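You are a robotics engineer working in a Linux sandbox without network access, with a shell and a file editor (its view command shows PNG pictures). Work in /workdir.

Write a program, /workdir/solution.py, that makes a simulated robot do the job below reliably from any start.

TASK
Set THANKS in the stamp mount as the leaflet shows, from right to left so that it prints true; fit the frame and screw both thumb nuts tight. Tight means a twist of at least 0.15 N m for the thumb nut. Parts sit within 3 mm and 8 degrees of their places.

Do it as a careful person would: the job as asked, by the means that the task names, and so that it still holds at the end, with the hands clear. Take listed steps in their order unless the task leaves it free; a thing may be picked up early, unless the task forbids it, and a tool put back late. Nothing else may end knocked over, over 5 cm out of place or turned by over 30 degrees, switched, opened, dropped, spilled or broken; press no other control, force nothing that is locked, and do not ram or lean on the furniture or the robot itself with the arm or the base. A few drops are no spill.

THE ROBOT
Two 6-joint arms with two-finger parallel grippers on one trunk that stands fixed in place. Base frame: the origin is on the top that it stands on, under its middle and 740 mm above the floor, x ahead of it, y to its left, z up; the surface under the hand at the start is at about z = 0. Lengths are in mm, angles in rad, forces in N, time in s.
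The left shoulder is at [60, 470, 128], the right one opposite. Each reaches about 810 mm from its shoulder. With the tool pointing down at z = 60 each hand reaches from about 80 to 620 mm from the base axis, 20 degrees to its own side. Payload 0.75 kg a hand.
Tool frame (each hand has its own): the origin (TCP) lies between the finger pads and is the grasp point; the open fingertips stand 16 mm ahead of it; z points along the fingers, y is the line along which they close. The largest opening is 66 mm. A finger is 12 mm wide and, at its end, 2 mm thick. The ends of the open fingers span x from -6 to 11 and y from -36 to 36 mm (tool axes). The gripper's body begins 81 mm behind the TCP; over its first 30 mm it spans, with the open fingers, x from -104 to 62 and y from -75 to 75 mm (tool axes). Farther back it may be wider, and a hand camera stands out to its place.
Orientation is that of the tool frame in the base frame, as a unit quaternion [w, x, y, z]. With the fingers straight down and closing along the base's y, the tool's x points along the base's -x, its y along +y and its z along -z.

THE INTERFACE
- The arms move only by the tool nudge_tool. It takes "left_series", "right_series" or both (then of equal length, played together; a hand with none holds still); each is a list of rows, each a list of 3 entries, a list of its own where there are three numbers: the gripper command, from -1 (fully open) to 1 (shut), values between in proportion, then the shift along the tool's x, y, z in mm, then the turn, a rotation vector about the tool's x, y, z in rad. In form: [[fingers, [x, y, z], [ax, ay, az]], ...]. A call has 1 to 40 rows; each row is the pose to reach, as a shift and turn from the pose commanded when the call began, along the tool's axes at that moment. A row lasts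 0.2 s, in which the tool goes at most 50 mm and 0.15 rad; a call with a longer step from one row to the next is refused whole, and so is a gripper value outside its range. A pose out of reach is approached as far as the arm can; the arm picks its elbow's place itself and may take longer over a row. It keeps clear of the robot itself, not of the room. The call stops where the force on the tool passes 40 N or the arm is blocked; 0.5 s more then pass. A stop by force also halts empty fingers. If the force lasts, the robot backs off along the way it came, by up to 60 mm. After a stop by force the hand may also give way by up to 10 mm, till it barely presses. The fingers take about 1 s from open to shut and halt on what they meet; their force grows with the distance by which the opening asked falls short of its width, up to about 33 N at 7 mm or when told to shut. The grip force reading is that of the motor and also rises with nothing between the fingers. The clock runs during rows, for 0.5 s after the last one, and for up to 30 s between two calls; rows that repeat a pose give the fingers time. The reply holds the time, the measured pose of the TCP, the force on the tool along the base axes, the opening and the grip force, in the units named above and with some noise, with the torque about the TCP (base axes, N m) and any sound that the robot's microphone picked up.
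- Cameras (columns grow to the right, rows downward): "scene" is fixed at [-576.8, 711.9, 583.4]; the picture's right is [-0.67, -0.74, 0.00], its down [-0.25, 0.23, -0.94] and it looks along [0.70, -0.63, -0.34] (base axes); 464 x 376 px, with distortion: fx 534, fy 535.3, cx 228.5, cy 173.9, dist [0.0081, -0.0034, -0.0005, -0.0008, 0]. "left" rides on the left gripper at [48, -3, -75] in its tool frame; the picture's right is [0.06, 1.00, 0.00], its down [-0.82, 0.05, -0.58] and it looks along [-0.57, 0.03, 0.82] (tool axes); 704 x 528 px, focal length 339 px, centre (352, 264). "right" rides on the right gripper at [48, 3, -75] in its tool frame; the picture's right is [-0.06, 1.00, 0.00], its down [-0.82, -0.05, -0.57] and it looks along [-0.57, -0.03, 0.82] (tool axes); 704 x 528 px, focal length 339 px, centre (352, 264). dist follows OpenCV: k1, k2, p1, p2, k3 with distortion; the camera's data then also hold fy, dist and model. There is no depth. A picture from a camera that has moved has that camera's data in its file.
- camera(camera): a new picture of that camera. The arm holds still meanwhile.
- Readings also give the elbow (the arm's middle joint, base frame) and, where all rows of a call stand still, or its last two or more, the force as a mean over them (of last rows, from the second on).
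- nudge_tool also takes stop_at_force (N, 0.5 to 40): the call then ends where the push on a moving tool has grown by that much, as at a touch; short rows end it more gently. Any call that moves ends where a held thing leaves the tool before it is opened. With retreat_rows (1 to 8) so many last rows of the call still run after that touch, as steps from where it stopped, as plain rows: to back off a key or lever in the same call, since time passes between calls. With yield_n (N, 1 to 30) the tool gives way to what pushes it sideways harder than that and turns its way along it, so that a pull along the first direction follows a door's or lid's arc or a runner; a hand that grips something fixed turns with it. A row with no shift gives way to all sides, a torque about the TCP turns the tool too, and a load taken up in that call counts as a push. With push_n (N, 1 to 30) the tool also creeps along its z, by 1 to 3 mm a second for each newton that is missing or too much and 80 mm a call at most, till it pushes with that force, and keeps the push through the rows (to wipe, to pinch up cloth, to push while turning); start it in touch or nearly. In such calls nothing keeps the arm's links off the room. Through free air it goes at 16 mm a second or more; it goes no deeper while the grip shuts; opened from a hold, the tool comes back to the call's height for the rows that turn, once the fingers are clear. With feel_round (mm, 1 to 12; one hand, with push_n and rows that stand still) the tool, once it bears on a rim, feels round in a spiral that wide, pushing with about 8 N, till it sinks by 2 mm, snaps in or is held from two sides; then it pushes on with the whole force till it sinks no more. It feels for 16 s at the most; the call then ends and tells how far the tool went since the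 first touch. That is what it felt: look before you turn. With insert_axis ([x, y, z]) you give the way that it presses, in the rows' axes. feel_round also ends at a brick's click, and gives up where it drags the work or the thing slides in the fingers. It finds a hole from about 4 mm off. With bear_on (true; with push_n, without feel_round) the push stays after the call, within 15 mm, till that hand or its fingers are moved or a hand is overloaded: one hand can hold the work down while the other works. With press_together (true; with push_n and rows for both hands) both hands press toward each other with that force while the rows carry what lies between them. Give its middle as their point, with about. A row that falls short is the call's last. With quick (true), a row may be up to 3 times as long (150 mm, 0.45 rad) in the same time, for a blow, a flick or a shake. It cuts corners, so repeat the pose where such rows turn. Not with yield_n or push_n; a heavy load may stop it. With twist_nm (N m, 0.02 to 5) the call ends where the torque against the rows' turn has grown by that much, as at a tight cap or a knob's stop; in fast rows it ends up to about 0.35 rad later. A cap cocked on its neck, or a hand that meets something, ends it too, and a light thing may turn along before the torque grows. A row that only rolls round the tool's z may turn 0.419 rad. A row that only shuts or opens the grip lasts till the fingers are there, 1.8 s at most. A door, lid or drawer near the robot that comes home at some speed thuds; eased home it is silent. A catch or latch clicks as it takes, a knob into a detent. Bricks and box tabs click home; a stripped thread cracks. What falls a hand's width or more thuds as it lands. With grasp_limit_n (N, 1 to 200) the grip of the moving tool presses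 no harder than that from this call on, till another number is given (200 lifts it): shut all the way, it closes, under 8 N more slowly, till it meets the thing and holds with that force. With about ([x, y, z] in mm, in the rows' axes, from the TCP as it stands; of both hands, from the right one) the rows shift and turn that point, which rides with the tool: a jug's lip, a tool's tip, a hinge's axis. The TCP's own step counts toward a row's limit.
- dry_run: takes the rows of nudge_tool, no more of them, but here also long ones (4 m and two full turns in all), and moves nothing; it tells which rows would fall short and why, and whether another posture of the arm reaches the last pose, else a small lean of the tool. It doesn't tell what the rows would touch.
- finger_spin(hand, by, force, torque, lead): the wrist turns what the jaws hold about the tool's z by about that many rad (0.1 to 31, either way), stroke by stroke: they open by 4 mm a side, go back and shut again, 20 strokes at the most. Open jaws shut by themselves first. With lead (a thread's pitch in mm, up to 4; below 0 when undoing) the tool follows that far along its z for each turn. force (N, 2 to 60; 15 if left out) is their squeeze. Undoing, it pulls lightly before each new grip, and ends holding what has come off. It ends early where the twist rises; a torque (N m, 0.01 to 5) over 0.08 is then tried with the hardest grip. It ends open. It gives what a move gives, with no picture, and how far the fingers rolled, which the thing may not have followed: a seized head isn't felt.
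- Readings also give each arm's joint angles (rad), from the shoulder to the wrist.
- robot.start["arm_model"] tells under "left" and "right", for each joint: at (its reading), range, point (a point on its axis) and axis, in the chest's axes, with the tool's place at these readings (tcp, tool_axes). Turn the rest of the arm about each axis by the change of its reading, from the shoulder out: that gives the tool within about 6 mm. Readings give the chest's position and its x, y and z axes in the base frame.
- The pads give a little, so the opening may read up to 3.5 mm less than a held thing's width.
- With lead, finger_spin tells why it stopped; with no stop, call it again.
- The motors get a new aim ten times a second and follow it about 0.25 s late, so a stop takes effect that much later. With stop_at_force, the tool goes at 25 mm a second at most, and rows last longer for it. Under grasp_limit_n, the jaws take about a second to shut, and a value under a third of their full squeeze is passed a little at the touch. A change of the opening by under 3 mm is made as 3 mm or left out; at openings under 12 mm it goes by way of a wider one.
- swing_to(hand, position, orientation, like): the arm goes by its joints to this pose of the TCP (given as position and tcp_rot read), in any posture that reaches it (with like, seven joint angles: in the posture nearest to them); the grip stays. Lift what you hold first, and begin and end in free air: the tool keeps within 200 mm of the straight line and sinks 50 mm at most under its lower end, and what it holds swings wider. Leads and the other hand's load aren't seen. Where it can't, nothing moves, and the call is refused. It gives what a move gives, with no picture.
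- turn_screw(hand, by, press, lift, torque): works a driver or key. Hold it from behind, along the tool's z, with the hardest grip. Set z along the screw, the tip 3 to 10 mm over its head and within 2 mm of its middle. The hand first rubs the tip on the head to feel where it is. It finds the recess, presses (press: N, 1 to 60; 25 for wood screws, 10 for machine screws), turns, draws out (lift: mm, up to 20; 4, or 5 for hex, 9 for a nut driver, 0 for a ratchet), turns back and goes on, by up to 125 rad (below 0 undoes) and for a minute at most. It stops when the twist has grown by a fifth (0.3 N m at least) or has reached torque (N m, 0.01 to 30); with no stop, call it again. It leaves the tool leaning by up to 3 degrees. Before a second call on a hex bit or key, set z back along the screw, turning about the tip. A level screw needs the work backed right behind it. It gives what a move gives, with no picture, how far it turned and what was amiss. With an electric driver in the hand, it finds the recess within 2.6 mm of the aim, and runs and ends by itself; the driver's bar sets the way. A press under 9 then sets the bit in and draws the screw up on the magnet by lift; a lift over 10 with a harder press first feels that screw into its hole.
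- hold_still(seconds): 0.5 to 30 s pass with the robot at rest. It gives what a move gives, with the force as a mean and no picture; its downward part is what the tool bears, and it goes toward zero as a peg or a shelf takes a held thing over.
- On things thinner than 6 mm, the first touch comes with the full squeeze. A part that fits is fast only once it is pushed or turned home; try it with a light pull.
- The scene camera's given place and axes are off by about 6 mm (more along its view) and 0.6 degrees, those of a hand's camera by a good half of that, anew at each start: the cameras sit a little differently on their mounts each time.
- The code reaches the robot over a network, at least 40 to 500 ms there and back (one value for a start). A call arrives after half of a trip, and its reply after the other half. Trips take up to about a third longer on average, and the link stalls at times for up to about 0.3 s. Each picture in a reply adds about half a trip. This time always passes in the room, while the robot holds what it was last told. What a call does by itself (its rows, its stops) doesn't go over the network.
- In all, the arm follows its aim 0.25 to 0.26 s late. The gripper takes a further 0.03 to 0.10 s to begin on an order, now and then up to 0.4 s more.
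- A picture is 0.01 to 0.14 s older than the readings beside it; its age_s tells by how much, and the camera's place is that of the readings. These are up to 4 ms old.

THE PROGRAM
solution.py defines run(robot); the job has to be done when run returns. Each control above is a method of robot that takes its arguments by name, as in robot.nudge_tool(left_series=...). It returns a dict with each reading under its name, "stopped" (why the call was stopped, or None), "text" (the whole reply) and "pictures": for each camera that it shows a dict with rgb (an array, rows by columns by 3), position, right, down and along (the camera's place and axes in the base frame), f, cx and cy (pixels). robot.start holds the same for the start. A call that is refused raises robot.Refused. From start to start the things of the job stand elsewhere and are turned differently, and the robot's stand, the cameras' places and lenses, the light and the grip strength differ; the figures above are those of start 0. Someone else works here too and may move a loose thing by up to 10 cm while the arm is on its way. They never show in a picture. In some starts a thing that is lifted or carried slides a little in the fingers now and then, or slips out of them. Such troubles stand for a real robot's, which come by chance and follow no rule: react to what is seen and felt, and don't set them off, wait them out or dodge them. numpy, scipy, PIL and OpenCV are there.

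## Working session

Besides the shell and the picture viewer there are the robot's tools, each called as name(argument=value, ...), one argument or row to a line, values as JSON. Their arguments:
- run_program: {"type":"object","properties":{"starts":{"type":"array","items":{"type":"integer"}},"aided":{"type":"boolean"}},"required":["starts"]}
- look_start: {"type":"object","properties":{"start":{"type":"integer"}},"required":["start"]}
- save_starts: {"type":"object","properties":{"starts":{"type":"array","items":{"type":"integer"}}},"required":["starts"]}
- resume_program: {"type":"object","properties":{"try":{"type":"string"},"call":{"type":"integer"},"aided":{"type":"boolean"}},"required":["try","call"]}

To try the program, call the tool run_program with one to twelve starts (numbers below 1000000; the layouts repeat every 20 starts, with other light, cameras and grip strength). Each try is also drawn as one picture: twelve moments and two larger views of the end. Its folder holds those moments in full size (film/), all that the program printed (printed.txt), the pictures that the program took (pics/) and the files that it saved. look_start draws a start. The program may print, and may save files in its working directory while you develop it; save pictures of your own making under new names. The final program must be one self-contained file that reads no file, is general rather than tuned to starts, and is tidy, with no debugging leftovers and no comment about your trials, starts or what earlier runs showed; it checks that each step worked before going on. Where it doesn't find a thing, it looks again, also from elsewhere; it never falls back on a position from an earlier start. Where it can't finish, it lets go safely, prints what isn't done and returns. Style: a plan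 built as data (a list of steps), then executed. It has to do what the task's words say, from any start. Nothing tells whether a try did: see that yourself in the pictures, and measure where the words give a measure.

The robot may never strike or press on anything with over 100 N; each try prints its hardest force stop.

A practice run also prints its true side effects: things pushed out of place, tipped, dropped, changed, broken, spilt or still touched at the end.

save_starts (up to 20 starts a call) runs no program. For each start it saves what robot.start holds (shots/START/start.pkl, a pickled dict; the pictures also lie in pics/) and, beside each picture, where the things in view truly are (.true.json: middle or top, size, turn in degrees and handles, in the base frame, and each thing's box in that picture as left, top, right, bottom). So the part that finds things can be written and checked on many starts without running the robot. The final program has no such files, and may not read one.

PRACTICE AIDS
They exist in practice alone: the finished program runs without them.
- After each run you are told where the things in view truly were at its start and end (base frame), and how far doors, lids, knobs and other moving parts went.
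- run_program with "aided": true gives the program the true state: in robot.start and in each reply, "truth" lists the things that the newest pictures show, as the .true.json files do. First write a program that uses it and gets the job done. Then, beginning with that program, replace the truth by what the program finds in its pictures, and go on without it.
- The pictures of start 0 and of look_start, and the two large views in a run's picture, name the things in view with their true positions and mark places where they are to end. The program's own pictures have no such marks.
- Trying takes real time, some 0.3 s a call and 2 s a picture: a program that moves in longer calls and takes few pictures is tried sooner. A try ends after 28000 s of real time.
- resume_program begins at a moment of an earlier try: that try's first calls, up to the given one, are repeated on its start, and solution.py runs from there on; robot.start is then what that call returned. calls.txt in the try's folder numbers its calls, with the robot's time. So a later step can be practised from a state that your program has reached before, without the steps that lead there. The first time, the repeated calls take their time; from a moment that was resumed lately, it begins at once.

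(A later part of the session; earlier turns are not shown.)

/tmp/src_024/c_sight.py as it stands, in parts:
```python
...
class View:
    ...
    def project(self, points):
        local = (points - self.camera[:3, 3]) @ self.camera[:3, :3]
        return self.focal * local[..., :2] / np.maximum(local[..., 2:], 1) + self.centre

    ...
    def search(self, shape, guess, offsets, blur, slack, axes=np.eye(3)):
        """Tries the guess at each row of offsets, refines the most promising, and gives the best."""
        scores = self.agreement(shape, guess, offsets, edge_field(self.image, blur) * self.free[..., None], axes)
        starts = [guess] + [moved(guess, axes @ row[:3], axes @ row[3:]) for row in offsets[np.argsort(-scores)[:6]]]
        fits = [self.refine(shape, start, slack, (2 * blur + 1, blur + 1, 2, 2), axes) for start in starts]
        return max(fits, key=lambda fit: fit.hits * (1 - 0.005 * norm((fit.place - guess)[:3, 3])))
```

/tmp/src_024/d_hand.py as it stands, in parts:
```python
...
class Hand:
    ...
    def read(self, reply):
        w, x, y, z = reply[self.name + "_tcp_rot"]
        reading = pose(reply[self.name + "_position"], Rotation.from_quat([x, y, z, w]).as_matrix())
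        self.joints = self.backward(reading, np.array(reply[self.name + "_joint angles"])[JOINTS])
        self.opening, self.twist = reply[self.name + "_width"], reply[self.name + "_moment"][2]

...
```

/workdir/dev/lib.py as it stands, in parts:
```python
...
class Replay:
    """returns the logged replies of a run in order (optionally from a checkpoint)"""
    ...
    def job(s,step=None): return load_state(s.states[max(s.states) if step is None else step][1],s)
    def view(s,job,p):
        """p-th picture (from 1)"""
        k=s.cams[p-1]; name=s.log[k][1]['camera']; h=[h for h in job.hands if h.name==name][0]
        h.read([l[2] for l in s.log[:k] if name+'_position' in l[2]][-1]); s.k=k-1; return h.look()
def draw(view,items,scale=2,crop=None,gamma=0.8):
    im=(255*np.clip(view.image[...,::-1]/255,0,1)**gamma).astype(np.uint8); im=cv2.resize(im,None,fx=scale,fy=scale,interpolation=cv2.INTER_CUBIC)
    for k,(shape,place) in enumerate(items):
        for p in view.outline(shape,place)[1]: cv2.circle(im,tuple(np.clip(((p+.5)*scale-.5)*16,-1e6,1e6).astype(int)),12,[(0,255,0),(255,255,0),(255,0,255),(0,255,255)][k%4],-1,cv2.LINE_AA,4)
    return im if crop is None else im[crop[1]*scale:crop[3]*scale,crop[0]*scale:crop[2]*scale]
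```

run_program(
  starts=[400,401,402,403,404,405,406,407,408,409,410,411],
  aided=false,
)

```text
start 400: the program ran to its end; ended at 924 s after 427 calls; force stops 0; side effects: none; picture: runs/024_start400/film.png
truly, at the start (base frame, mm): letter t block middle [159.0, -1.0, 14.0], turned 92.0 degrees; letter h block middle [392.0, 15.0, 14.0], turned 175.0 degrees; letter a block middle [437.0, 14.0, 14.0], turned 64.0 degrees; letter n block middle [452.0, -166.0, 14.0], turned 43.0 degrees; letter k block middle [319.0, 167.0, 14.0], turned 24.0 degrees; letter s block middle [248.0, 73.0, 14.0], turned -71.0 degrees; metal frame middle [237.0, -70.0, 14.0], turned -90.0 degrees; thumb nut middle [433.0, -49.0, 6.0], turned 167.0 degrees; thumb nut middle [398.0, -317.0, 6.0], turned -98.0 degrees; letter o block middle [439.0, 60.0, 14.0], turned -94.0 degrees; letter u block middle [435.0, -96.0, 14.0], turned -87.0 degrees; stamp mount middle [335.0, -70.0, 20.0], turned -90.0 degrees; frame rest middle [237.0, -70.0, 6.0], turned -90.0 degrees; leaflet middle [616.0, -20.0, 133.0], turned -89.0 degrees; wooden rod middle [238.0, 436.0, 20.0], turned 90.0 degrees; yellow ribbon spool middle [442.0, 436.0, 42.0], turned 0.0 degrees
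truly, at the end (base frame, mm): letter t block middle [335.0, -118.0, 32.0], turned -91.0 degrees; letter h block middle [335.0, -100.0, 32.0], turned -90.0 degrees; letter a block middle [335.0, -81.0, 32.0], turned -91.0 degrees; letter n block middle [335.0, -62.0, 32.0], turned -90.0 degrees; letter k block middle [335.0, -43.0, 32.0], turned -90.0 degrees; letter s block middle [335.0, -24.0, 32.0], turned -90.0 degrees; metal frame middle [335.0, -71.0, 28.0], turned 90.0 degrees; thumb nut middle [334.0, -162.0, 35.0], turned 146.0 degrees; thumb nut middle [336.0, 22.0, 35.0], turned -27.0 degrees; wooden rod middle [238.0, 436.0, 20.0], turned 90.0 degrees; stamp mount middle [335.0, -70.0, 20.0], turned -90.0 degrees; frame rest middle [237.0, -70.0, 6.0], turned -90.0 degrees; letter u block middle [435.0, -96.0, 14.0], turned -87.0 degrees; letter o block middle [439.0, 60.0, 14.0], turned -94.0 degrees
The first nut is tight: the wrist read 0.32 and 0.33 N m.
The second nut is tight: the wrist read 0.32 and 0.32 N m.
THANKS is set, the frame is on and both nuts are tight.

start 401: the program ran to its end; ended at 944 s after 446 calls; force stops 0; side effects: none; picture: runs/024_start401/film.png
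truly, at the start (base frame, mm): letter t block middle [387.0, -154.0, 14.0], turned -12.0 degrees; letter h block middle [97.0, -214.0, 14.0], turned -45.0 degrees; letter a block middle [414.0, -37.0, 14.0], turned -71.0 degrees; letter n block middle [251.0, -335.0, 14.0], turned -157.0 degrees; letter k block middle [378.0, 164.0, 14.0], turned -23.0 degrees; letter s block middle [86.0, 2.0, 14.0], turned -49.0 degrees; metal frame middle [185.0, -86.0, 14.0], turned -88.0 degrees; thumb nut middle [164.0, 128.0, 6.0], turned 116.0 degrees; thumb nut middle [195.0, 67.0, 6.0], turned -17.0 degrees; letter o block middle [389.0, 60.0, 14.0], turned -94.0 degrees; letter u block middle [385.0, -96.0, 14.0], turned -87.0 degrees; stamp mount middle [285.0, -70.0, 20.0], turned -90.0 degrees; frame rest middle [185.0, -86.0, 6.0], turned -88.0 degrees; leaflet middle [573.0, -132.0, 133.0], turned -90.0 degrees; yellow ribbon spool middle [392.0, 436.0, 42.0], turned 0.0 degrees
truly, at the end (base frame, mm): letter t block middle [284.0, -118.0, 32.0], turned -90.0 degrees; letter h block middle [285.0, -99.0, 32.0], turned 89.0 degrees; letter a block middle [285.0, -80.0, 32.0], turned -91.0 degrees; letter n block middle [285.0, -61.0, 32.0], turned 90.0 degrees; letter k block middle [285.0, -42.0, 32.0], turned -90.0 degrees; letter s block middle [285.0, -22.0, 32.0], turned -90.0 degrees; metal frame middle [284.0, -70.0, 28.0], turned 90.0 degrees; thumb nut middle [286.0, 22.0, 35.0], turned 8.0 degrees; thumb nut middle [284.0, -162.0, 35.0], turned 53.0 degrees; wooden rod middle [188.0, 436.0, 20.0], turned 90.0 degrees; stamp mount middle [285.0, -70.0, 20.0], turned -91.0 degrees; letter u block middle [385.0, -96.0, 14.0], turned -87.0 degrees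; frame rest middle [185.0, -86.0, 6.0], turned -88.0 degrees; letter o block middle [389.0, 60.0, 14.0], turned -94.0 degrees; leaflet middle [573.0, -132.0, 133.0], turned -90.0 degrees
The first nut is tight: the wrist read 0.33 and 0.36 N m.
The second nut is tight: the wrist read 0.30 and 0.32 N m.
THANKS is set, the frame is on and both nuts are tight.

start 402: the program ran to its end; ended at 1066 s after 495 calls; force stops 0; side effects: none; picture: runs/024_start402/film.png
truly, at the start (base frame, mm): letter t block middle [405.0, 144.0, 14.0], turned 99.0 degrees; letter h block middle [502.0, -311.0, 14.0], turned 65.0 degrees; letter a block middle [164.0, 9.0, 14.0], turned 142.0 degrees; letter n block middle [368.0, -383.0, 14.0], turned -108.0 degrees; letter k block middle [392.0, 64.0, 14.0], turned 54.0 degrees; letter s block middle [397.0, 203.0, 14.0], turned 45.0 degrees; metal frame middle [241.0, -117.0, 14.0], turned -90.0 degrees; thumb nut middle [155.0, 70.0, 6.0], turned 95.0 degrees; thumb nut middle [427.0, -10.0, 6.0], turned 83.0 degrees; stamp mount middle [335.0, -70.0, 20.0], turned -90.0 degrees; letter o block middle [439.0, 60.0, 14.0], turned -94.0 degrees; letter u block middle [435.0, -96.0, 14.0], turned -87.0 degrees; frame rest middle [241.0, -117.0, 6.0], turned -90.0 degrees; leaflet middle [584.0, 17.0, 133.0], turned -91.0 degrees; wooden rod middle [238.0, 436.0, 20.0], turned 90.0 degrees; rod rest middle [238.0, 433.0, 11.0], turned -90.0 degrees
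truly, at the end (base frame, mm): letter t block middle [335.0, -118.0, 32.0], turned -90.0 degrees; letter h block middle [335.0, -100.0, 32.0], turned 90.0 degrees; letter a block middle [335.0, -81.0, 32.0], turned -90.0 degrees; letter n block middle [335.0, -62.0, 32.0], turned 90.0 degrees; letter k block middle [335.0, -43.0, 32.0], turned -90.0 degrees; letter s block middle [335.0, -24.0, 32.0], turned -90.0 degrees; metal frame middle [335.0, -71.0, 28.0], turned 90.0 degrees; thumb nut middle [334.0, -162.0, 35.0], turned 165.0 degrees; thumb nut middle [336.0, 22.0, 35.0], turned -88.0 degrees; wooden rod middle [238.0, 436.0, 20.0], turned 90.0 degrees; rod rest middle [238.0, 433.0, 11.0], turned -90.0 degrees; frame rest middle [241.0, -117.0, 6.0], turned -90.0 degrees; stamp mount middle [335.0, -70.0, 20.0], turned -90.0 degrees; letter u block middle [435.0, -96.0, 14.0], turned -87.0 degrees; letter o block middle [439.0, 60.0, 14.0], turned -94.0 degrees
The first nut is tight: the wrist read 0.32 and 0.25 N m.
The second nut is tight: the wrist read 0.31 and 0.31 N m.
THANKS is set, the frame is on and both nuts are tight.

start 403: the program ran to its end; ended at 1162 s after 443 calls; force stops 0; side effects: none; picture: runs/024_start403/film.png
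truly, at the start (base frame, mm): letter t block middle [249.0, 147.0, 14.0], turned 49.0 degrees; letter h block middle [286.0, -309.0, 14.0], turned 45.0 degrees; letter a block middle [443.0, -146.0, 14.0], turned -134.0 degrees; letter n block middle [387.0, -350.0, 14.0], turned 82.0 degrees; letter k block middle [394.0, 3.0, 14.0], turned 159.0 degrees; letter s block middle [237.0, -225.0, 14.0], turned -171.0 degrees; metal frame middle [237.0, -70.0, 14.0], turned -90.0 degrees; thumb nut middle [159.0, 9.0, 6.0], turned 86.0 degrees; thumb nut middle [337.0, -263.0, 6.0], turned 27.0 degrees; letter o block middle [439.0, 60.0, 14.0], turned -94.0 degrees; stamp mount middle [335.0, -70.0, 20.0], turned -90.0 degrees; letter u block middle [435.0, -96.0, 14.0], turned -87.0 degrees; frame rest middle [237.0, -70.0, 6.0], turned -90.0 degrees; leaflet middle [602.0, -64.0, 133.0], turned -96.0 degrees; wooden rod middle [238.0, 436.0, 20.0], turned 90.0 degrees; yellow ribbon spool middle [442.0, 436.0, 42.0], turned 0.0 degrees
truly, at the end (base frame, mm): letter t block middle [335.0, -119.0, 32.0], turned -90.0 degrees; letter h block middle [335.0, -100.0, 32.0], turned -90.0 degrees; letter a block middle [335.0, -81.0, 32.0], turned -90.0 degrees; letter n block middle [335.0, -62.0, 32.0], turned -90.0 degrees; letter k block middle [335.0, -43.0, 32.0], turned -90.0 degrees; letter s block middle [335.0, -24.0, 32.0], turned -90.0 degrees; metal frame middle [335.0, -71.0, 28.0], turned 90.0 degrees; thumb nut middle [335.0, -162.0, 35.0], turned 154.0 degrees; thumb nut middle [336.0, 22.0, 35.0], turned 100.0 degrees; wooden rod middle [238.0, 436.0, 20.0], turned 90.0 degrees; rod rest middle [238.0, 433.0, 11.0], turned -90.0 degrees; yellow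 ribbon spool middle [442.0, 436.0, 42.0], turned 0.0 degrees; red ribbon spool middle [442.0, 488.0, 42.0], turned 0.0 degrees; dispenser cradle middle [335.0, 540.0, 29.0], turned -90.0 degrees; blue ribbon spool middle [442.0, 540.0, 42.0], turned 0.0 degrees; stamp mount middle [335.0, -70.0, 20.0], turned -90.0 degrees
The first nut is tight: the wrist read 0.33 and 0.31 N m.
The second nut is tight: the wrist read 0.30 and 0.37 N m.
THANKS is set, the frame is on and both nuts are tight.

start 404: the program ran to its end; ended at 1062 s after 425 calls; force stops 0; side effects: none; picture: runs/024_start404/film.png
truly, at the start (base frame, mm): letter t block middle [152.0, -215.0, 14.0], turned 7.0 degrees; letter h block middle [439.0, -149.0, 14.0], turned -151.0 degrees; letter a block middle [419.0, -210.0, 14.0], turned -41.0 degrees; letter n block middle [468.0, -50.0, 14.0], turned -169.0 degrees; letter k block middle [259.0, -196.0, 14.0], turned -130.0 degrees; letter s block middle [466.0, 10.0, 14.0], turned -140.0 degrees; metal frame middle [248.0, 37.0, 14.0], turned -97.0 degrees; thumb nut middle [279.0, 246.0, 6.0], turned 130.0 degrees; thumb nut middle [472.0, -258.0, 6.0], turned 174.0 degrees; frame rest middle [248.0, 37.0, 6.0], turned -97.0 degrees; stamp mount middle [335.0, -70.0, 20.0], turned -90.0 degrees; letter o block middle [439.0, 60.0, 14.0], turned -94.0 degrees; letter u block middle [435.0, -96.0, 14.0], turned -87.0 degrees; leaflet middle [614.0, -79.0, 133.0], turned -89.0 degrees; wooden rod middle [238.0, 436.0, 20.0], turned 90.0 degrees
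truly, at the end (base frame, mm): letter t block middle [335.0, -118.0, 32.0], turned -90.0 degrees; letter h block middle [335.0, -99.0, 32.0], turned 90.0 degrees; letter a block middle [335.0, -80.0, 32.0], turned -90.0 degrees; letter n block middle [335.0, -61.0, 32.0], turned 90.0 degrees; letter k block middle [335.0, -42.0, 32.0], turned -90.0 degrees; letter s block middle [336.0, -23.0, 32.0], turned -90.0 degrees; metal frame middle [336.0, -70.0, 28.0], turned 90.0 degrees; thumb nut middle [336.0, 22.0, 35.0], turned 26.0 degrees; thumb nut middle [336.0, -162.0, 35.0], turned 156.0 degrees; wooden rod middle [238.0, 436.0, 20.0], turned 90.0 degrees; rod rest middle [238.0, 433.0, 11.0], turned -90.0 degrees; yellow ribbon spool middle [442.0, 436.0, 42.0], turned 0.0 degrees; red ribbon spool middle [442.0, 488.0, 42.0], turned 0.0 degrees; dispenser cradle middle [335.0, 540.0, 29.0], turned -90.0 degrees; blue ribbon spool middle [442.0, 540.0, 42.0], turned 0.0 degrees; stamp mount middle [336.0, -70.0, 20.0], turned -90.0 degrees
The first nut is tight: the wrist read 0.31 and 0.27 N m.
The second nut is tight: the wrist read 0.31 and 0.29 N m.
THANKS is set, the frame is on and both nuts are tight.

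start 405: the program ran to its end; ended at 959 s after 431 calls; force stops 0; side effects: none; picture: runs/024_start405/film.png
truly, at the start (base frame, mm): letter t block middle [386.0, -220.0, 14.0], turned 168.0 degrees; letter h block middle [114.0, -263.0, 14.0], turned 47.0 degrees; letter a block middle [323.0, 102.0, 14.0], turned -115.0 degrees; letter n block middle [380.0, -390.0, 14.0], turned -131.0 degrees; letter k block middle [362.0, 173.0, 14.0], turned -25.0 degrees; letter s block middle [181.0, -356.0, 14.0], turned 85.0 degrees; metal frame middle [191.0, -96.0, 14.0], turned -92.0 degrees; thumb nut middle [126.0, -79.0, 6.0], turned 127.0 degrees; thumb nut middle [266.0, -311.0, 6.0], turned 53.0 degrees; letter o block middle [389.0, 10.0, 14.0], turned -94.0 degrees; letter u block middle [385.0, -146.0, 14.0], turned -87.0 degrees; leaflet middle [535.0, -140.0, 133.0], turned -89.0 degrees; stamp mount middle [285.0, -120.0, 20.0], turned -90.0 degrees; frame rest middle [191.0, -96.0, 6.0], turned -92.0 degrees; yellow ribbon spool middle [392.0, 386.0, 42.0], turned 0.0 degrees
truly, at the end (base frame, mm): letter t block middle [286.0, -168.0, 32.0], turned -90.0 degrees; letter h block middle [286.0, -150.0, 32.0], turned -90.0 degrees; letter a block middle [286.0, -131.0, 32.0], turned -90.0 degrees; letter n block middle [286.0, -112.0, 32.0], turned 90.0 degrees; letter k block middle [286.0, -93.0, 32.0], turned -90.0 degrees; letter s block middle [286.0, -74.0, 32.0], turned -90.0 degrees; metal frame middle [286.0, -120.0, 28.0], turned 90.0 degrees; thumb nut middle [286.0, -28.0, 35.0], turned -159.0 degrees; thumb nut middle [286.0, -212.0, 35.0], turned 124.0 degrees; stamp mount middle [286.0, -120.0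, 20.0], turned -90.0 degrees; letter u block middle [385.0, -146.0, 14.0], turned -87.0 degrees; frame rest middle [191.0, -96.0, 6.0], turned -92.0 degrees; leaflet middle [535.0, -140.0, 133.0], turned -89.0 degrees; letter o block middle [389.0, 10.0, 14.0], turned -94.0 degrees
The first nut is tight: the wrist read 0.33 and 0.30 N m.
The second nut is tight: the wrist read 0.32 and 0.31 N m.
THANKS is set, the frame is on and both nuts are tight.

start 406: the program ran to its end; ended at 920 s after 414 calls; force stops 0; side effects: none; picture: runs/024_start406/film.png
truly, at the start (base frame, mm): letter t block middle [477.0, -35.0, 14.0], turned -10.0 degrees; letter h block middle [439.0, -192.0, 14.0], turned -152.0 degrees; letter a block middle [182.0, 115.0, 14.0], turned 112.0 degrees; letter n block middle [264.0, -263.0, 14.0], turned 112.0 degrees; letter k block middle [159.0, 61.0, 14.0], turned -57.0 degrees; letter s block middle [385.0, -244.0, 14.0], turned 102.0 degrees; metal frame middle [231.0, -37.0, 14.0], turned -89.0 degrees; thumb nut middle [175.0, -153.0, 6.0], turned -123.0 degrees; thumb nut middle [153.0, -213.0, 6.0], turned -69.0 degrees; letter u block middle [435.0, -96.0, 14.0], turned -87.0 degrees; letter o block middle [439.0, 60.0, 14.0], turned -94.0 degrees; stamp mount middle [335.0, -70.0, 20.0], turned -90.0 degrees; frame rest middle [231.0, -37.0, 6.0], turned -89.0 degrees; leaflet middle [613.0, -81.0, 133.0], turned -90.0 degrees
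truly, at the end (base frame, mm): letter t block middle [335.0, -119.0, 32.0], turned -90.0 degrees; letter h block middle [335.0, -100.0, 32.0], turned 90.0 degrees; letter a block middle [335.0, -81.0, 32.0], turned -90.0 degrees; letter n block middle [335.0, -62.0, 32.0], turned -90.0 degrees; letter k block middle [335.0, -43.0, 32.0], turned -90.0 degrees; letter s block middle [335.0, -24.0, 32.0], turned -90.0 degrees; metal frame middle [335.0, -70.0, 28.0], turned 90.0 degrees; thumb nut middle [336.0, 21.0, 35.0], turned -79.0 degrees; thumb nut middle [334.0, -163.0, 35.0], turned 2.0 degrees; stamp mount middle [335.0, -71.0, 20.0], turned -90.0 degrees; letter u block middle [435.0, -96.0, 14.0], turned -87.0 degrees; frame rest middle [231.0, -37.0, 6.0], turned -89.0 degrees; letter o block middle [439.0, 60.0, 14.0], turned -94.0 degrees
The first nut is tight: the wrist read 0.32 and 0.33 N m.
The second nut is tight: the wrist read 0.33 and 0.30 N m.
THANKS is set, the frame is on and both nuts are tight.

start 407: the program ran to its end; ended at 1028 s after 485 calls; force stops 0; side effects: none; picture: runs/024_start407/film.png
truly, at the start (base frame, mm): letter t block middle [421.0, 111.0, 14.0], turned -15.0 degrees; letter h block middle [404.0, -290.0, 14.0], turned -138.0 degrees; letter a block middle [283.0, 106.0, 14.0], turned 169.0 degrees; letter n block middle [541.0, -308.0, 14.0], turned -50.0 degrees; letter k block middle [385.0, -66.0, 14.0], turned -2.0 degrees; letter s block middle [405.0, -13.0, 14.0], turned 7.0 degrees; metal frame middle [200.0, -55.0, 14.0], turned -112.0 degrees; thumb nut middle [466.0, -10.0, 6.0], turned 138.0 degrees; thumb nut middle [326.0, -269.0, 6.0], turned 19.0 degrees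; letter o block middle [439.0, 60.0, 14.0], turned -94.0 degrees; stamp mount middle [335.0, -70.0, 20.0], turned -90.0 degrees; letter u block middle [435.0, -96.0, 14.0], turned -87.0 degrees; frame rest middle [200.0, -55.0, 6.0], turned -112.0 degrees; leaflet middle [620.0, -46.0, 133.0], turned -92.0 degrees; wooden rod middle [238.0, 436.0, 20.0], turned 90.0 degrees; rod rest middle [238.0, 433.0, 11.0], turned -90.0 degrees
truly, at the end (base frame, mm): letter t block middle [334.0, -118.0, 32.0], turned -90.0 degrees; letter h block middle [335.0, -100.0, 32.0], turned 90.0 degrees; letter a block middle [335.0, -81.0, 32.0], turned -90.0 degrees; letter n block middle [335.0, -62.0, 32.0], turned 90.0 degrees; letter k block middle [335.0, -43.0, 32.0], turned -90.0 degrees; letter s block middle [335.0, -24.0, 32.0], turned -90.0 degrees; metal frame middle [334.0, -70.0, 28.0], turned -90.0 degrees; thumb nut middle [334.0, -162.0, 35.0], turned -152.0 degrees; thumb nut middle [336.0, 22.0, 35.0], turned 94.0 degrees; wooden rod middle [238.0, 436.0, 20.0], turned 90.0 degrees; rod rest middle [238.0, 433.0, 11.0], turned -90.0 degrees; dispenser cradle middle [335.0, 540.0, 29.0], turned -90.0 degrees; stamp mount middle [335.0, -70.0, 20.0], turned -91.0 degrees; spool rest middle [442.0, 540.0, 18.0], turned -90.0 degrees; letter u block middle [435.0, -96.0, 14.0], turned -87.0 degrees; frame rest middle [200.0, -55.0, 6.0], turned -112.0 degrees
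The first nut is tight: the wrist read 0.32 and 0.32 N m.
The second nut is tight: the wrist read 0.31 and 0.35 N m.
THANKS is set, the frame is on and both nuts are tight.

start 408: the program ran to its end; ended at 935 s after 435 calls; force stops 0; side effects: none; picture: runs/024_start408/film.png
truly, at the start (base frame, mm): letter t block middle [97.0, -237.0, 14.0], turned 42.0 degrees; letter h block middle [477.0, -344.0, 14.0], turned 96.0 degrees; letter a block middle [253.0, 62.0, 14.0], turned 20.0 degrees; letter n block middle [151.0, -349.0, 14.0], turned 124.0 degrees; letter k block middle [366.0, -76.0, 14.0], turned 159.0 degrees; letter s block middle [282.0, -325.0, 14.0], turned -29.0 degrees; metal frame middle [176.0, -133.0, 14.0], turned -92.0 degrees; thumb nut middle [75.0, -76.0, 6.0], turned 138.0 degrees; thumb nut middle [398.0, -346.0, 6.0], turned 121.0 degrees; blue ribbon spool middle [392.0, 490.0, 42.0], turned 0.0 degrees; red ribbon spool middle [392.0, 438.0, 42.0], turned 0.0 degrees; green ribbon spool middle [392.0, 542.0, 42.0], turned 0.0 degrees; yellow ribbon spool middle [392.0, 386.0, 42.0], turned 0.0 degrees; spool rest middle [392.0, 490.0, 18.0], turned -90.0 degrees; orange ribbon spool middle [392.0, 594.0, 42.0], turned 0.0 degrees; leaflet middle [569.0, 490.0, 133.0], turned -90.0 degrees
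truly, at the end (base frame, mm): letter t block middle [285.0, -168.0, 32.0], turned -90.0 degrees; letter h block middle [285.0, -149.0, 32.0], turned -90.0 degrees; letter a block middle [285.0, -130.0, 32.0], turned -90.0 degrees; letter n block middle [285.0, -111.0, 32.0], turned -90.0 degrees; letter k block middle [285.0, -92.0, 32.0], turned -90.0 degrees; letter s block middle [286.0, -73.0, 32.0], turned -90.0 degrees; metal frame middle [286.0, -120.0, 28.0], turned 90.0 degrees; thumb nut middle [286.0, -211.0, 35.0], turned -95.0 degrees; thumb nut middle [286.0, -27.0, 35.0], turned 164.0 degrees; wooden rod middle [188.0, 386.0, 20.0], turned 90.0 degrees; yellow ribbon spool middle [392.0, 386.0, 42.0], turned 0.0 degrees; rod rest middle [188.0, 383.0, 11.0], turned -90.0 degrees; red ribbon spool middle [392.0, 438.0, 42.0], turned 0.0 degrees; dispenser cradle middle [285.0, 490.0, 29.0], turned -90.0 degrees; blue ribbon spool middle [392.0, 490.0, 42.0], turned 0.0 degrees; spool rest middle [392.0, 490.0, 18.0], turned -90.0 degrees
The first nut is tight: the wrist read 0.32 and 0.33 N m.
The second nut is tight: the wrist read 0.31 and 0.38 N m.
THANKS is set, the frame is on and both nuts are tight.

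start 409: the program ran to its end; ended at 1057 s after 440 calls; force stops 0; side effects: none; picture: runs/024_start409/film.png
truly, at the start (base frame, mm): letter t block middle [459.0, -189.0, 14.0], turned 70.0 degrees; letter h block middle [272.0, -288.0, 14.0], turned 91.0 degrees; letter a block middle [404.0, 193.0, 14.0], turned -16.0 degrees; letter n block middle [367.0, -288.0, 14.0], turned 12.0 degrees; letter k block middle [382.0, 115.0, 14.0], turned 125.0 degrees; letter s block middle [410.0, -323.0, 14.0], turned -153.0 degrees; metal frame middle [236.0, -74.0, 14.0], turned -93.0 degrees; thumb nut middle [295.0, 106.0, 6.0], turned 61.0 degrees; thumb nut middle [115.0, -184.0, 6.0], turned 156.0 degrees; letter o block middle [439.0, 60.0, 14.0], turned -94.0 degrees; letter u block middle [435.0, -96.0, 14.0], turned -87.0 degrees; stamp mount middle [335.0, -70.0, 20.0], turned -90.0 degrees; frame rest middle [236.0, -74.0, 6.0], turned -93.0 degrees; leaflet middle [616.0, -32.0, 133.0], turned -94.0 degrees
truly, at the end (base frame, mm): letter t block middle [335.0, -119.0, 32.0], turned -90.0 degrees; letter h block middle [335.0, -100.0, 32.0], turned -90.0 degrees; letter a block middle [335.0, -81.0, 32.0], turned -90.0 degrees; letter n block middle [335.0, -62.0, 32.0], turned -90.0 degrees; letter k block middle [335.0, -43.0, 32.0], turned -90.0 degrees; letter s block middle [335.0, -24.0, 32.0], turned -90.0 degrees; metal frame middle [335.0, -71.0, 28.0], turned 90.0 degrees; thumb nut middle [336.0, 22.0, 35.0], turned -104.0 degrees; thumb nut middle [335.0, -162.0, 35.0], turned -131.0 degrees; frame rest middle [236.0, -74.0, 6.0], turned -93.0 degrees; stamp mount middle [335.0, -70.0, 20.0], turned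 -90.0 degrees; letter u block middle [435.0, -96.0, 14.0], turned -87.0 degrees; letter o block middle [439.0, 60.0, 14.0], turned -94.0 degrees
The first nut is tight: the wrist read 0.32 and 0.32 N m.
The second nut is tight: the wrist read 0.33 and 0.34 N m.
THANKS is set, the frame is on and both nuts are tight.

start 410: the program ran to its end; ended at 1057 s after 492 calls; force stops 0; side effects: none; picture: runs/024_start410/film.png
truly, at the start (base frame, mm): letter t block middle [253.0, -362.0, 14.0], turned -126.0 degrees; letter h block middle [396.0, -100.0, 14.0], turned 3.0 degrees; letter a block middle [223.0, 152.0, 14.0], turned 112.0 degrees; letter n block middle [340.0, -277.0, 14.0], turned 98.0 degrees; letter k block middle [115.0, 12.0, 14.0], turned 20.0 degrees; letter s block middle [615.0, 65.0, 14.0], turned 11.0 degrees; metal frame middle [214.0, -85.0, 14.0], turned -93.0 degrees; thumb nut middle [376.0, 200.0, 6.0], turned -165.0 degrees; thumb nut middle [265.0, -259.0, 6.0], turned 41.0 degrees; stamp mount middle [335.0, -70.0, 20.0], turned -90.0 degrees; frame rest middle [214.0, -85.0, 6.0], turned -93.0 degrees; letter o block middle [439.0, 60.0, 14.0], turned -94.0 degrees; letter u block middle [435.0, -96.0, 14.0], turned -87.0 degrees; leaflet middle [571.0, -201.0, 133.0], turned -89.0 degrees; wooden rod middle [238.0, 436.0, 20.0], turned 90.0 degrees
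truly, at the end (base frame, mm): letter t block middle [334.0, -117.0, 32.0], turned -90.0 degrees; letter h block middle [334.0, -98.0, 32.0], turned -90.0 degrees; letter a block middle [335.0, -79.0, 32.0], turned -90.0 degrees; letter n block middle [335.0, -60.0, 32.0], turned -90.0 degrees; letter k block middle [335.0, -41.0, 32.0], turned -90.0 degrees; letter s block middle [336.0, -22.0, 32.0], turned -90.0 degrees; metal frame middle [335.0, -69.0, 28.0], turned 90.0 degrees; thumb nut middle [336.0, 23.0, 35.0], turned 90.0 degrees; thumb nut middle [334.0, -161.0, 35.0], turned 115.0 degrees; wooden rod middle [238.0, 436.0, 20.0], turned 90.0 degrees; rod rest middle [238.0, 433.0, 11.0], turned -90.0 degrees; yellow ribbon spool middle [442.0, 436.0, 42.0], turned 0.0 degrees; dispenser cradle middle [335.0, 540.0, 29.0], turned -90.0 degrees; frame rest middle [214.0, -85.0, 6.0], turned -93.0 degrees; spool rest middle [442.0, 540.0, 18.0], turned -90.0 degrees; stamp mount middle [335.0, -69.0, 20.0], turned -91.0 degrees
The first nut is tight: the wrist read 0.30 and 0.31 N m.
fit second nut: the right hand did not get through its move: stopped in row 6 (right hand): the held thing left the tool; the commanded pose is now the measured one
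The second nut is tight: the wrist read 0.30 and 0.29 N m.
THANKS is set, the frame is on and both nuts are tight.

start 411: the program ran to its end; ended at 1102 s after 500 calls; force stops 0; side effects: none; picture: runs/024_start411/film.png
truly, at the start (base frame, mm): letter t block middle [428.0, -280.0, 14.0], turned -159.0 degrees; letter h block middle [479.0, -259.0, 14.0], turned 71.0 degrees; letter a block middle [272.0, 106.0, 14.0], turned -71.0 degrees; letter n block middle [416.0, -39.0, 14.0], turned -26.0 degrees; letter k block middle [448.0, -152.0, 14.0], turned -10.0 degrees; metal frame middle [246.0, -75.0, 14.0], turned -92.0 degrees; thumb nut middle [471.0, 142.0, 6.0], turned 24.0 degrees; thumb nut middle [173.0, -280.0, 6.0], turned 149.0 degrees; stamp mount middle [335.0, -70.0, 20.0], turned -90.0 degrees; frame rest middle [246.0, -75.0, 6.0], turned -92.0 degrees; letter o block middle [439.0, 60.0, 14.0], turned -94.0 degrees; letter u block middle [435.0, -96.0, 14.0], turned -87.0 degrees; leaflet middle [624.0, -92.0, 133.0], turned -93.0 degrees
truly, at the end (base frame, mm): letter t block middle [336.0, -117.0, 32.0], turned -90.0 degrees; letter h block middle [336.0, -98.0, 32.0], turned -90.0 degrees; letter a block middle [336.0, -80.0, 32.0], turned -90.0 degrees; letter n block middle [336.0, -61.0, 32.0], turned 90.0 degrees; letter k block middle [335.0, -42.0, 32.0], turned -90.0 degrees; letter s block middle [335.0, -23.0, 32.0], turned -90.0 degrees; metal frame middle [335.0, -69.0, 28.0], turned 90.0 degrees; thumb nut middle [335.0, -161.0, 35.0], turned 83.0 degrees; thumb nut middle [336.0, 23.0, 35.0], turned -139.0 degrees; wooden rod middle [238.0, 436.0, 20.0], turned 90.0 degrees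; rod rest middle [238.0, 433.0, 11.0], turned -90.0 degrees; yellow ribbon spool middle [442.0, 436.0, 42.0], turned 0.0 degrees; red ribbon spool middle [442.0, 488.0, 42.0], turned 0.0 degrees; dispenser cradle middle [335.0, 540.0, 29.0], turned -90.0 degrees; blue ribbon spool middle [442.0, 540.0, 42.0], turned 0.0 degrees; frame rest middle [246.0, -76.0, 6.0], turned -92.0 degrees
fit frame: the right hand did not get through its move: stopped in row 6 (right hand): the held thing left the tool; the commanded pose is now the measured one
The first nut is tight: the wrist read 0.33 and 0.33 N m.
fit second nut: the left hand did not get through its move: stopped in row 7 (left hand): the held thing left the tool; the commanded pose is now the measured one
fit second nut: the right hand did not get through its move: stopped in row 6 (right hand): the held thing left the tool; the commanded pose is now the measured one
The second nut is tight: the wrist read 0.31 and 0.38 N m.
THANKS is set, the frame is on and both nuts are tight.
```

```bash
cd /workdir; python3 dev/brief.py 24
```

```text
400: 924s cpu84.62 | su | T | H | A | N | K:l | S | ch | fr | fi | tifi | se | tise | ch
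401: 944s cpu96.42 | su | T | H | A s-2,0,3/1 | N | K:l | S | ch | fr | fi:l | tifi | se o5 | tise | ch
402: 1066s cpu99.96 | su | T:lrR | H | A | N | K:l | S:l | ch | fr | fi:rrR p7 s1,2,-3/0 | tifi | se | tise | ch
403: 1162s cpu90.98 | su | T:lrR | H | A | N:rr | K | S | ch | fr | fi | tifi | se p2 | tise | ch
404: 1061s cpu90.57 | su | T | H | A | N | K | S s-2,-0,3/0 | ch | fr | fi:l | tifi | se | tise | ch
405: 959s cpu87.20 | su | T | H | A:lrR | N | K:l p2 | S | ch | fr | fi | tifi | se | tise | ch
406: 920s cpu83.95 | su | T | H s1,0,3/0 | A s1,-0,2/1 | N | K | S | ch | fr | fi | tifi | se | tise | ch
407: 1028s cpu96.10 | su | T:llrR | H | A:l s-2,1,0/0 | N:rrR | K s0,-0,2/0 | S:rr o2 | ch | fr | fi p3 | tifi | se:rrR | tise | ch
408: 935s cpu87.80 | su | T | H | A | N:rrR | K s-1,1,3/0 | S | ch | fr | fi | tifi | se | tise | ch
409: 1057s cpu94.37 | su | T | H | A:l | N | K:ll | S | ch | fr | fi:l p4 | tifi | se | tise | ch
410: 1057s cpu96.81 | su | T s-1,0,-4/1 | H | A:lrR | N | K | S:lrR p2 | ch | fr p2 s0,1,2/1 | fi:l p2 | tifi | se | se | tise | ch
   #11 c367 p57 fit second nut the right hand stopped in row 6 (right hand): the held thing left the tool
411: 1102s cpu107.99 | su | T | H | A:l | N | K | S | ch | fr | fr s-0,-1,-4/0 | fi p6 | tifi | se:lR | se:lrR | se | tise | ch
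   #8 c180 p42 fit frame the right hand stopped in row 6 (right hand): the held thing left the tool
   #12 c350 p60 fit second nut the left hand stopped in row 7 (left hand): the held thing left the tool
   #13 c377 p64 fit second nut the right hand stopped in row 6 (right hand): the held thing left the tool
```

View /workdir/runs/024_start411/film.png

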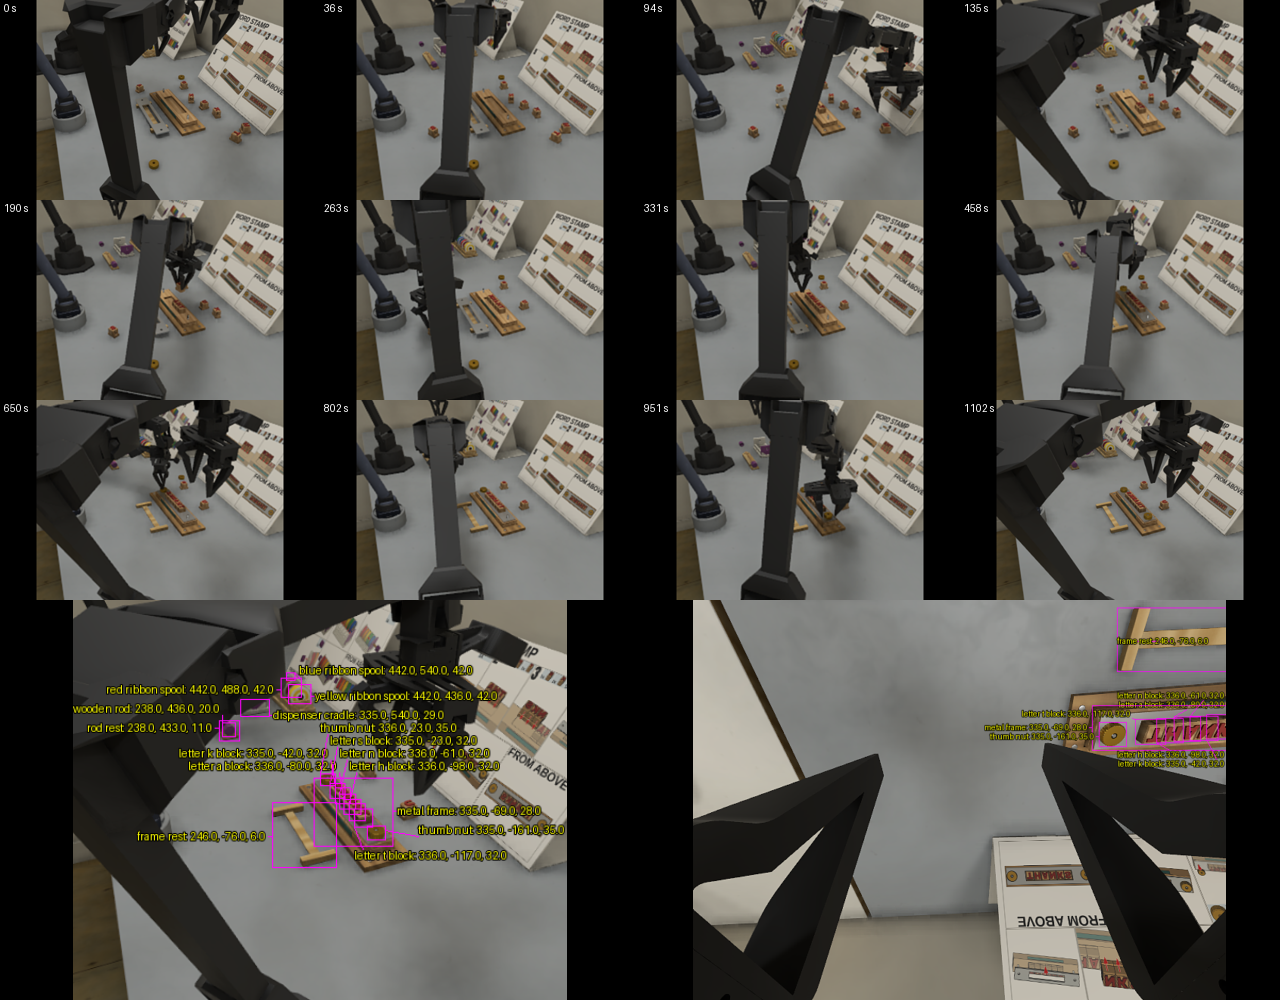

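```bash
cd /workdir; for s in 402 411; do echo == $s; awk '/STEP .* fit first nut/{f=1} /STEP .* tighten first/{f=0} f' runs/024_start$s/notes.txt | grep -vE "^\[.*\] (found|spot)" | cut -d']' -f2- | sed 's/\[\]//g' | cut -c1-110 | tail -42; done; grep -A14 "STEP .* fit second nut" runs/024_start401/notes.txt | cut -c1-140
```

```text
== 402
 take first nut (0.3 0.0 -0.7 | 0.1 -0.2 0.1) 24.60 23.70
 held first nut (-0.0 0.1 -0.5 | -0.0 -0.0 -0.0) 67 0.94 <338.6 19.0 63.3 y29.3 t0.0,-0.0>  24.60
 mount (0.5 0.4 -0.4 | -0.1 -0.1 -0.1) 131 0.86
 held first nut (-0.1 -0.0 0.1 | -0.1 0.0 -0.0) 69 0.97 <338.2 19.9 47.7 y29.4 t-0.2,0.1>  24.60
 mount (0.2 0.6 0.2 | -0.0 -0.1 -0.2) 108 0.82
   lower (-0.1 1.0 12.7 | -0.0 -0.1 -0.3) [3.9, 6.2, -1.9] 
   lower (-0.0 1.3 12.9 | 0.1 -0.2 -0.2) [8.6, 14.7, 0.6] 
 held first nut (0.0 0.1 -0.1 | 0.0 -0.0 0.0) 66 0.93 <339.9 18.5 45.7 y28.9 t-0.1,-0.1>  24.60
 mount (0.4 0.4 0.1 | -0.1 -0.1 -0.1) 103 0.79
   lower (1.4 -1.9 8.9 | -0.2 -0.1 -0.1) [-3.5, -7.1, -2.3] 
   lower (1.1 -2.0 6.7 | -0.2 0.0 -0.0) [6.9, 10.7, 2.7] 
   lower (2.1 -1.8 6.4 | 0.0 -0.3 -0.1) [5.2, 9.8, 2.5] 
   lower (1.9 -1.9 6.1 | -0.1 -0.2 -0.1) [4.3, 8.1, 2.3] 
 held first nut (0.0 0.0 -0.1 | 0.0 -0.0 -0.0) 67 0.94 <335.3 22.4 51.1 y29.1 t-0.2,-0.4>  24.60
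 mount (0.4 0.3 0.4 | -0.1 0.0 -0.2) 109 0.85
   lower (-0.9 2.5 14.3 | 0.2 -0.2 -0.1) [-7.4, -14.3, -1.2] 
   lower (-3.3 1.8 4.9 | -0.2 0.9 0.0) [-9.3, -19.5, -4.1] 
   lower (-1.7 3.1 4.1 | 0.0 0.3 0.1) [3.1, 7.2, 9.8] 
   lower (-0.5 3.5 3.7 | 0.1 0.1 0.1) [3.1, 6.4, 10.8] 
 held first nut (0.0 -0.1 -0.0 | -1.1 0.7 -0.0) 56 0.79 <339.6 15.6 44.1 y29.2 t0.2,1.8>  24.40
 mount (0.5 0.4 0.4 | -0.0 -0.1 -0.2) 111 0.80
   lower (0.3 -1.0 6.1 | -0.2 0.0 -0.0) [11.0, 20.0, 0.8] 
   lower (0.2 -1.0 4.0 | 0.1 0.1 -0.1) [2.7, 5.2, 8.7] 
   lower (0.4 -0.9 3.9 | 0.2 -0.0 0.0) [5.9, 11.5, 13.4] 
   lower (0.5 -0.8 3.9 | 0.3 0.0 0.0) [-0.3, 0.1, 10.9] 
 held first nut (-0.2 -0.1 0.2 | -0.7 0.4 0.0) 67 0.94 <339.1 18.0 45.5 y29.3 t-0.0,1.0>  24.40
 mount (0.4 0.3 0.2 | -0.2 -0.0 -0.2) 106 0.80
   lower (0.4 -0.2 5.5 | 0.1 0.1 0.0) [11.2, 19.7, -1.0] 
   lower (0.3 -0.7 4.6 | 0.1 0.2 0.1) [-2.5, -4.3, 4.9] 
   lower (0.5 -0.7 4.6 | 0.1 0.1 0.1) [1.7, 3.8, 11.5] 
 held first nut (-0.0 -0.0 -0.1 | -0.2 0.2 0.0) 67 0.94 <336.5 19.7 44.6 y29.3 t0.0,0.6>  24.40
 mount (-0.0 0.4 0.7 | -0.2 0.1 -0.2) 97 0.75
   lower (-0.3 1.2 5.9 | -0.2 -0.0 0.2) [11.5, 20.3, -0.9] 
   lower (-0.3 2.0 3.4 | 0.1 -0.1 0.2) [6.6, 12.2, 12.2] 
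   lower (-0.0 2.3 3.3 | 0.3 -0.1 0.2) [2.9, 5.0, 12.6] 
   lower (0.4 2.7 3.2 | 0.4 -0.3 0.2) [6.6, 11.4, 14.7] 
 held first nut (1.1 1.5 -2.6 | 0.2 -0.1 0.0) 52 0.73 <339.6 18.6 40.9 y29.3 t0.2,0.2>  24.40
 mount (0.6 0.9 0.3 | -0.0 -0.1 -0.1) 107 0.84
   lower (-0.4 -1.2 1.7 | -0.1 0.2 0.0) [10.9, 19.3, 0.6] 
   lower (-0.2 -1.1 1.3 | 0.3 -0.4 0.0) [5.2, 8.6, 11.1] 
   lower (-0.1 -1.1 1.3 | 0.3 -0.4 0.0) [-0.8, -0.6, 8.6] 
 stroke 3.09 <336.0 13.6 54.4 y-88.1 t0.4,3.3> 24.40 ([3.9, 7.5, 0.5], [0.13, -0.13, 0.06]) 34.61  
== 411
 ==== STEP 10 fit first nut
 approach first nut right 0.00 <185.8 -276.4 18.1 y0.0 t-0.1,0.1> direct
 take first nut (-0.0 0.5 -0.3 | 0.1 0.1 -0.0) 25.10 24.10
 held first nut (0.4 0.4 -0.4 | -0.0 0.3 -0.0) 66 0.93 <340.1 29.0 66.4 y90.8 t-0.2,0.3>  25.10
 mount (1.6 -0.9 -1.7 | -0.0 0.3 0.3) 118 0.76
 held first nut (-0.1 0.1 0.1 | -0.0 0.3 -0.0) 59 0.83 <341.7 27.3 43.7 y90.9 t0.0,0.4>  25.10
 mount (1.3 -0.7 -1.9 | -0.0 0.2 0.1) 87 0.70
   lower (-0.7 1.0 6.4 | -0.1 0.2 -0.0) [12.1, 22.7, -0.1] 
   lower (-0.3 0.1 4.7 | -0.1 -0.2 -0.2) [11.4, 21.6, 1.2] 
   lower (-0.0 0.5 3.7 | -0.3 -0.3 -0.3) [9.2, 19.0, 1.8] 
   lower (0.1 0.5 4.0 | -0.2 -0.4 -0.3) [1.6, 4.3, -2.0] 
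 held first nut (0.0 0.1 -0.0 | -0.0 0.1 -0.0) 58 0.82 <342.9 26.7 42.4 y90.8 t0.2,0.2>  25.10
 mount (1.4 -0.7 -1.8 | -0.0 0.2 0.0) 89 0.72
   lower (-0.7 0.2 5.3 | 0.1 0.2 0.2) [6.9, 13.6, 13.3] 
   lower (-0.3 -0.0 5.2 | -0.1 -0.0 0.2) [6.3, 11.2, 15.9] 
   lower (-0.1 -0.1 5.4 | -0.2 -0.3 0.2) [0.3, 2.3, 13.4] 
 held first nut (0.1 -0.0 -0.2 | 0.0 -0.0 0.0) 55 0.77 <343.7 28.3 41.5 y90.5 t0.1,-0.3>  25.10
 mount (1.4 -0.4 -1.7 | 0.0 0.2 0.1) 82 0.69
   lower (-0.7 -0.5 5.0 | -0.0 0.0 -0.2) [4.5, 5.0, 8.8] 
   lower (-0.5 -0.7 5.0 | -0.1 -0.2 -0.2) [7.0, 11.8, 15.2] 
   lower (-0.2 -0.7 5.0 | -0.2 -0.3 -0.2) [7.9, 13.3, 15.4] 
 held first nut (-0.3 -0.1 0.5 | -0.0 0.2 -0.0) 56 0.79 <343.7 27.4 44.1 y90.8 t-0.0,-0.0>  25.10
 mount (1.4 -0.3 -1.6 | 0.0 0.3 0.3) 84 0.68
   lower (0.9 -0.8 8.5 | -0.2 -0.2 -0.0) [11.7, 20.9, 0.6] 
   lower (0.1 0.0 4.5 | 0.0 -0.2 0.1) [11.1, 21.3, -0.1] 
   lower (0.3 0.2 4.6 | -0.2 -0.4 0.1) [5.4, 8.0, -1.2] 
   lower (0.5 0.0 4.8 | -0.2 -0.4 0.1) [6.3, 11.7, -0.5] 
 held first nut (0.1 0.1 -0.1 | -0.0 -0.0 -0.0) 59 0.83 <343.1 28.1 43.2 y90.9 t0.3,-0.2>  25.10
 mount (1.4 -0.1 -1.6 | -0.0 0.2 0.1) 86 0.72
   lower (0.4 -0.0 6.0 | 0.1 -0.0 -0.0) [1.2, 3.3, 4.0] 
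   lower (0.2 -0.0 5.2 | 0.1 -0.2 -0.0) [6.3, 13.9, 14.0] 
   lower (0.4 -0.1 5.2 | -0.0 -0.5 -0.2) [7.5, 13.0, 16.6] 
 held first nut (0.1 -0.0 -0.1 | -0.0 -0.1 -0.0) 63 0.89 <341.4 26.1 39.8 y90.7 t0.1,0.3>  25.10
 mount (1.3 -0.4 -1.0 | -0.1 0.4 0.1) 83 0.66
   lower (-0.0 2.0 0.3 | 0.2 0.3 0.1) [-0.9, -1.1, 2.6] 
 stroke 3.16 <339.9 24.9 52.1 y-90.5 t-0.3,0.7> 25.10 ([0.4, 1.1, 1.0], [0.31, -0.11, 0.05]) 34.60  
[309 p52 624s] ==== STEP 11 fit second nut
[309 p52 624s] approach second nut right 0.00 <205.8 70.2 18.0 y-0.0 t0.0,-0.0> direct
[313 p53 635s] spot second nut <201.6 68.2 -0.1 y-0.0 t-0.0,0.0> 75 0.86 True []
[315 p53 638s] settle off (0.2 -0.6 2.6 | 0.5 -0.0 0.3)
[318 p53 642s]   deeper 6.95 3 (-0.3 0.8 2.5 | 0.3 -0.1 -0.2)
[318 p53 642s] settle off (-0.3 0.8 2.5 | 0.3 -0.1 -0.2)
[321 p53 646s]   deeper 3.25 2.27 (0.4 -0.8 2.6 | 0.1 -0.3 -0.1)
[321 p53 646s] settle off (0.4 -0.8 2.6 | 0.1 -0.3 -0.1)
[324 p53 650s]   deeper 6.45 3 (0.7 0.6 2.5 | 0.3 -0.1 -0.0)
[324 p53 650s] settle off (0.7 0.6 2.5 | 0.3 -0.1 -0.0)
[327 p53 654s]   deeper 7.04 3 (0.1 0.3 2.5 | 0.3 -0.0 -0.1)
[327 p53 654s] settle off (0.1 0.3 2.5 | 0.3 -0.0 -0.1)
[328 p53 655s] take second nut (0.1 0.3 2.5 | 0.3 -0.0 -0.1) 24.40 20.90
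[332 p54 662s] held second nut (-0.0 0.3 -0.9 | 0.0 0.1 -0.0) 55 0.81 <287.7 -159.5 65.1 y89.6 t-0.0,0.3> [] 24.40
[332 p54 662s] mount (-0.2 0.0 -0.3 | -0.3 0.1 -0.3) 581 0.81
```

```bash
cd /workdir; cat > /tmp/t3.py <<'EOF'
exec(open('dev/lib.py').read())
import re
rows=[]
for name,runs in (('H',(400,401,402,403,404,405)),('N',(400,401,402,403,404,405))):
    ims=[]
    for s in runs:
        L=open(f'runs/024_start{s}/notes.txt').read()
        m=re.search(r'\[\d+ p(\d+) \d+s\] held %s .*?<(\S+) (\S+) (\S+)'%name,L); p=int(m[1])
        r=Replay(f'24/{s}'); job=r.job(3); v=r.view(job,p)
        x,y=v.project(np.array([float(m[2]),float(m[3]),float(m[4])+14])).astype(int)
        ims.append(draw(v,[],2,(x-55,y-70,x+55,y+70),0.6))
    rows.append(np.hstack(ims))
cv2.imwrite('/tmp/v.png',np.vstack(rows))
EOF
python3 /tmp/t3.py
```

```text
(no output)
```

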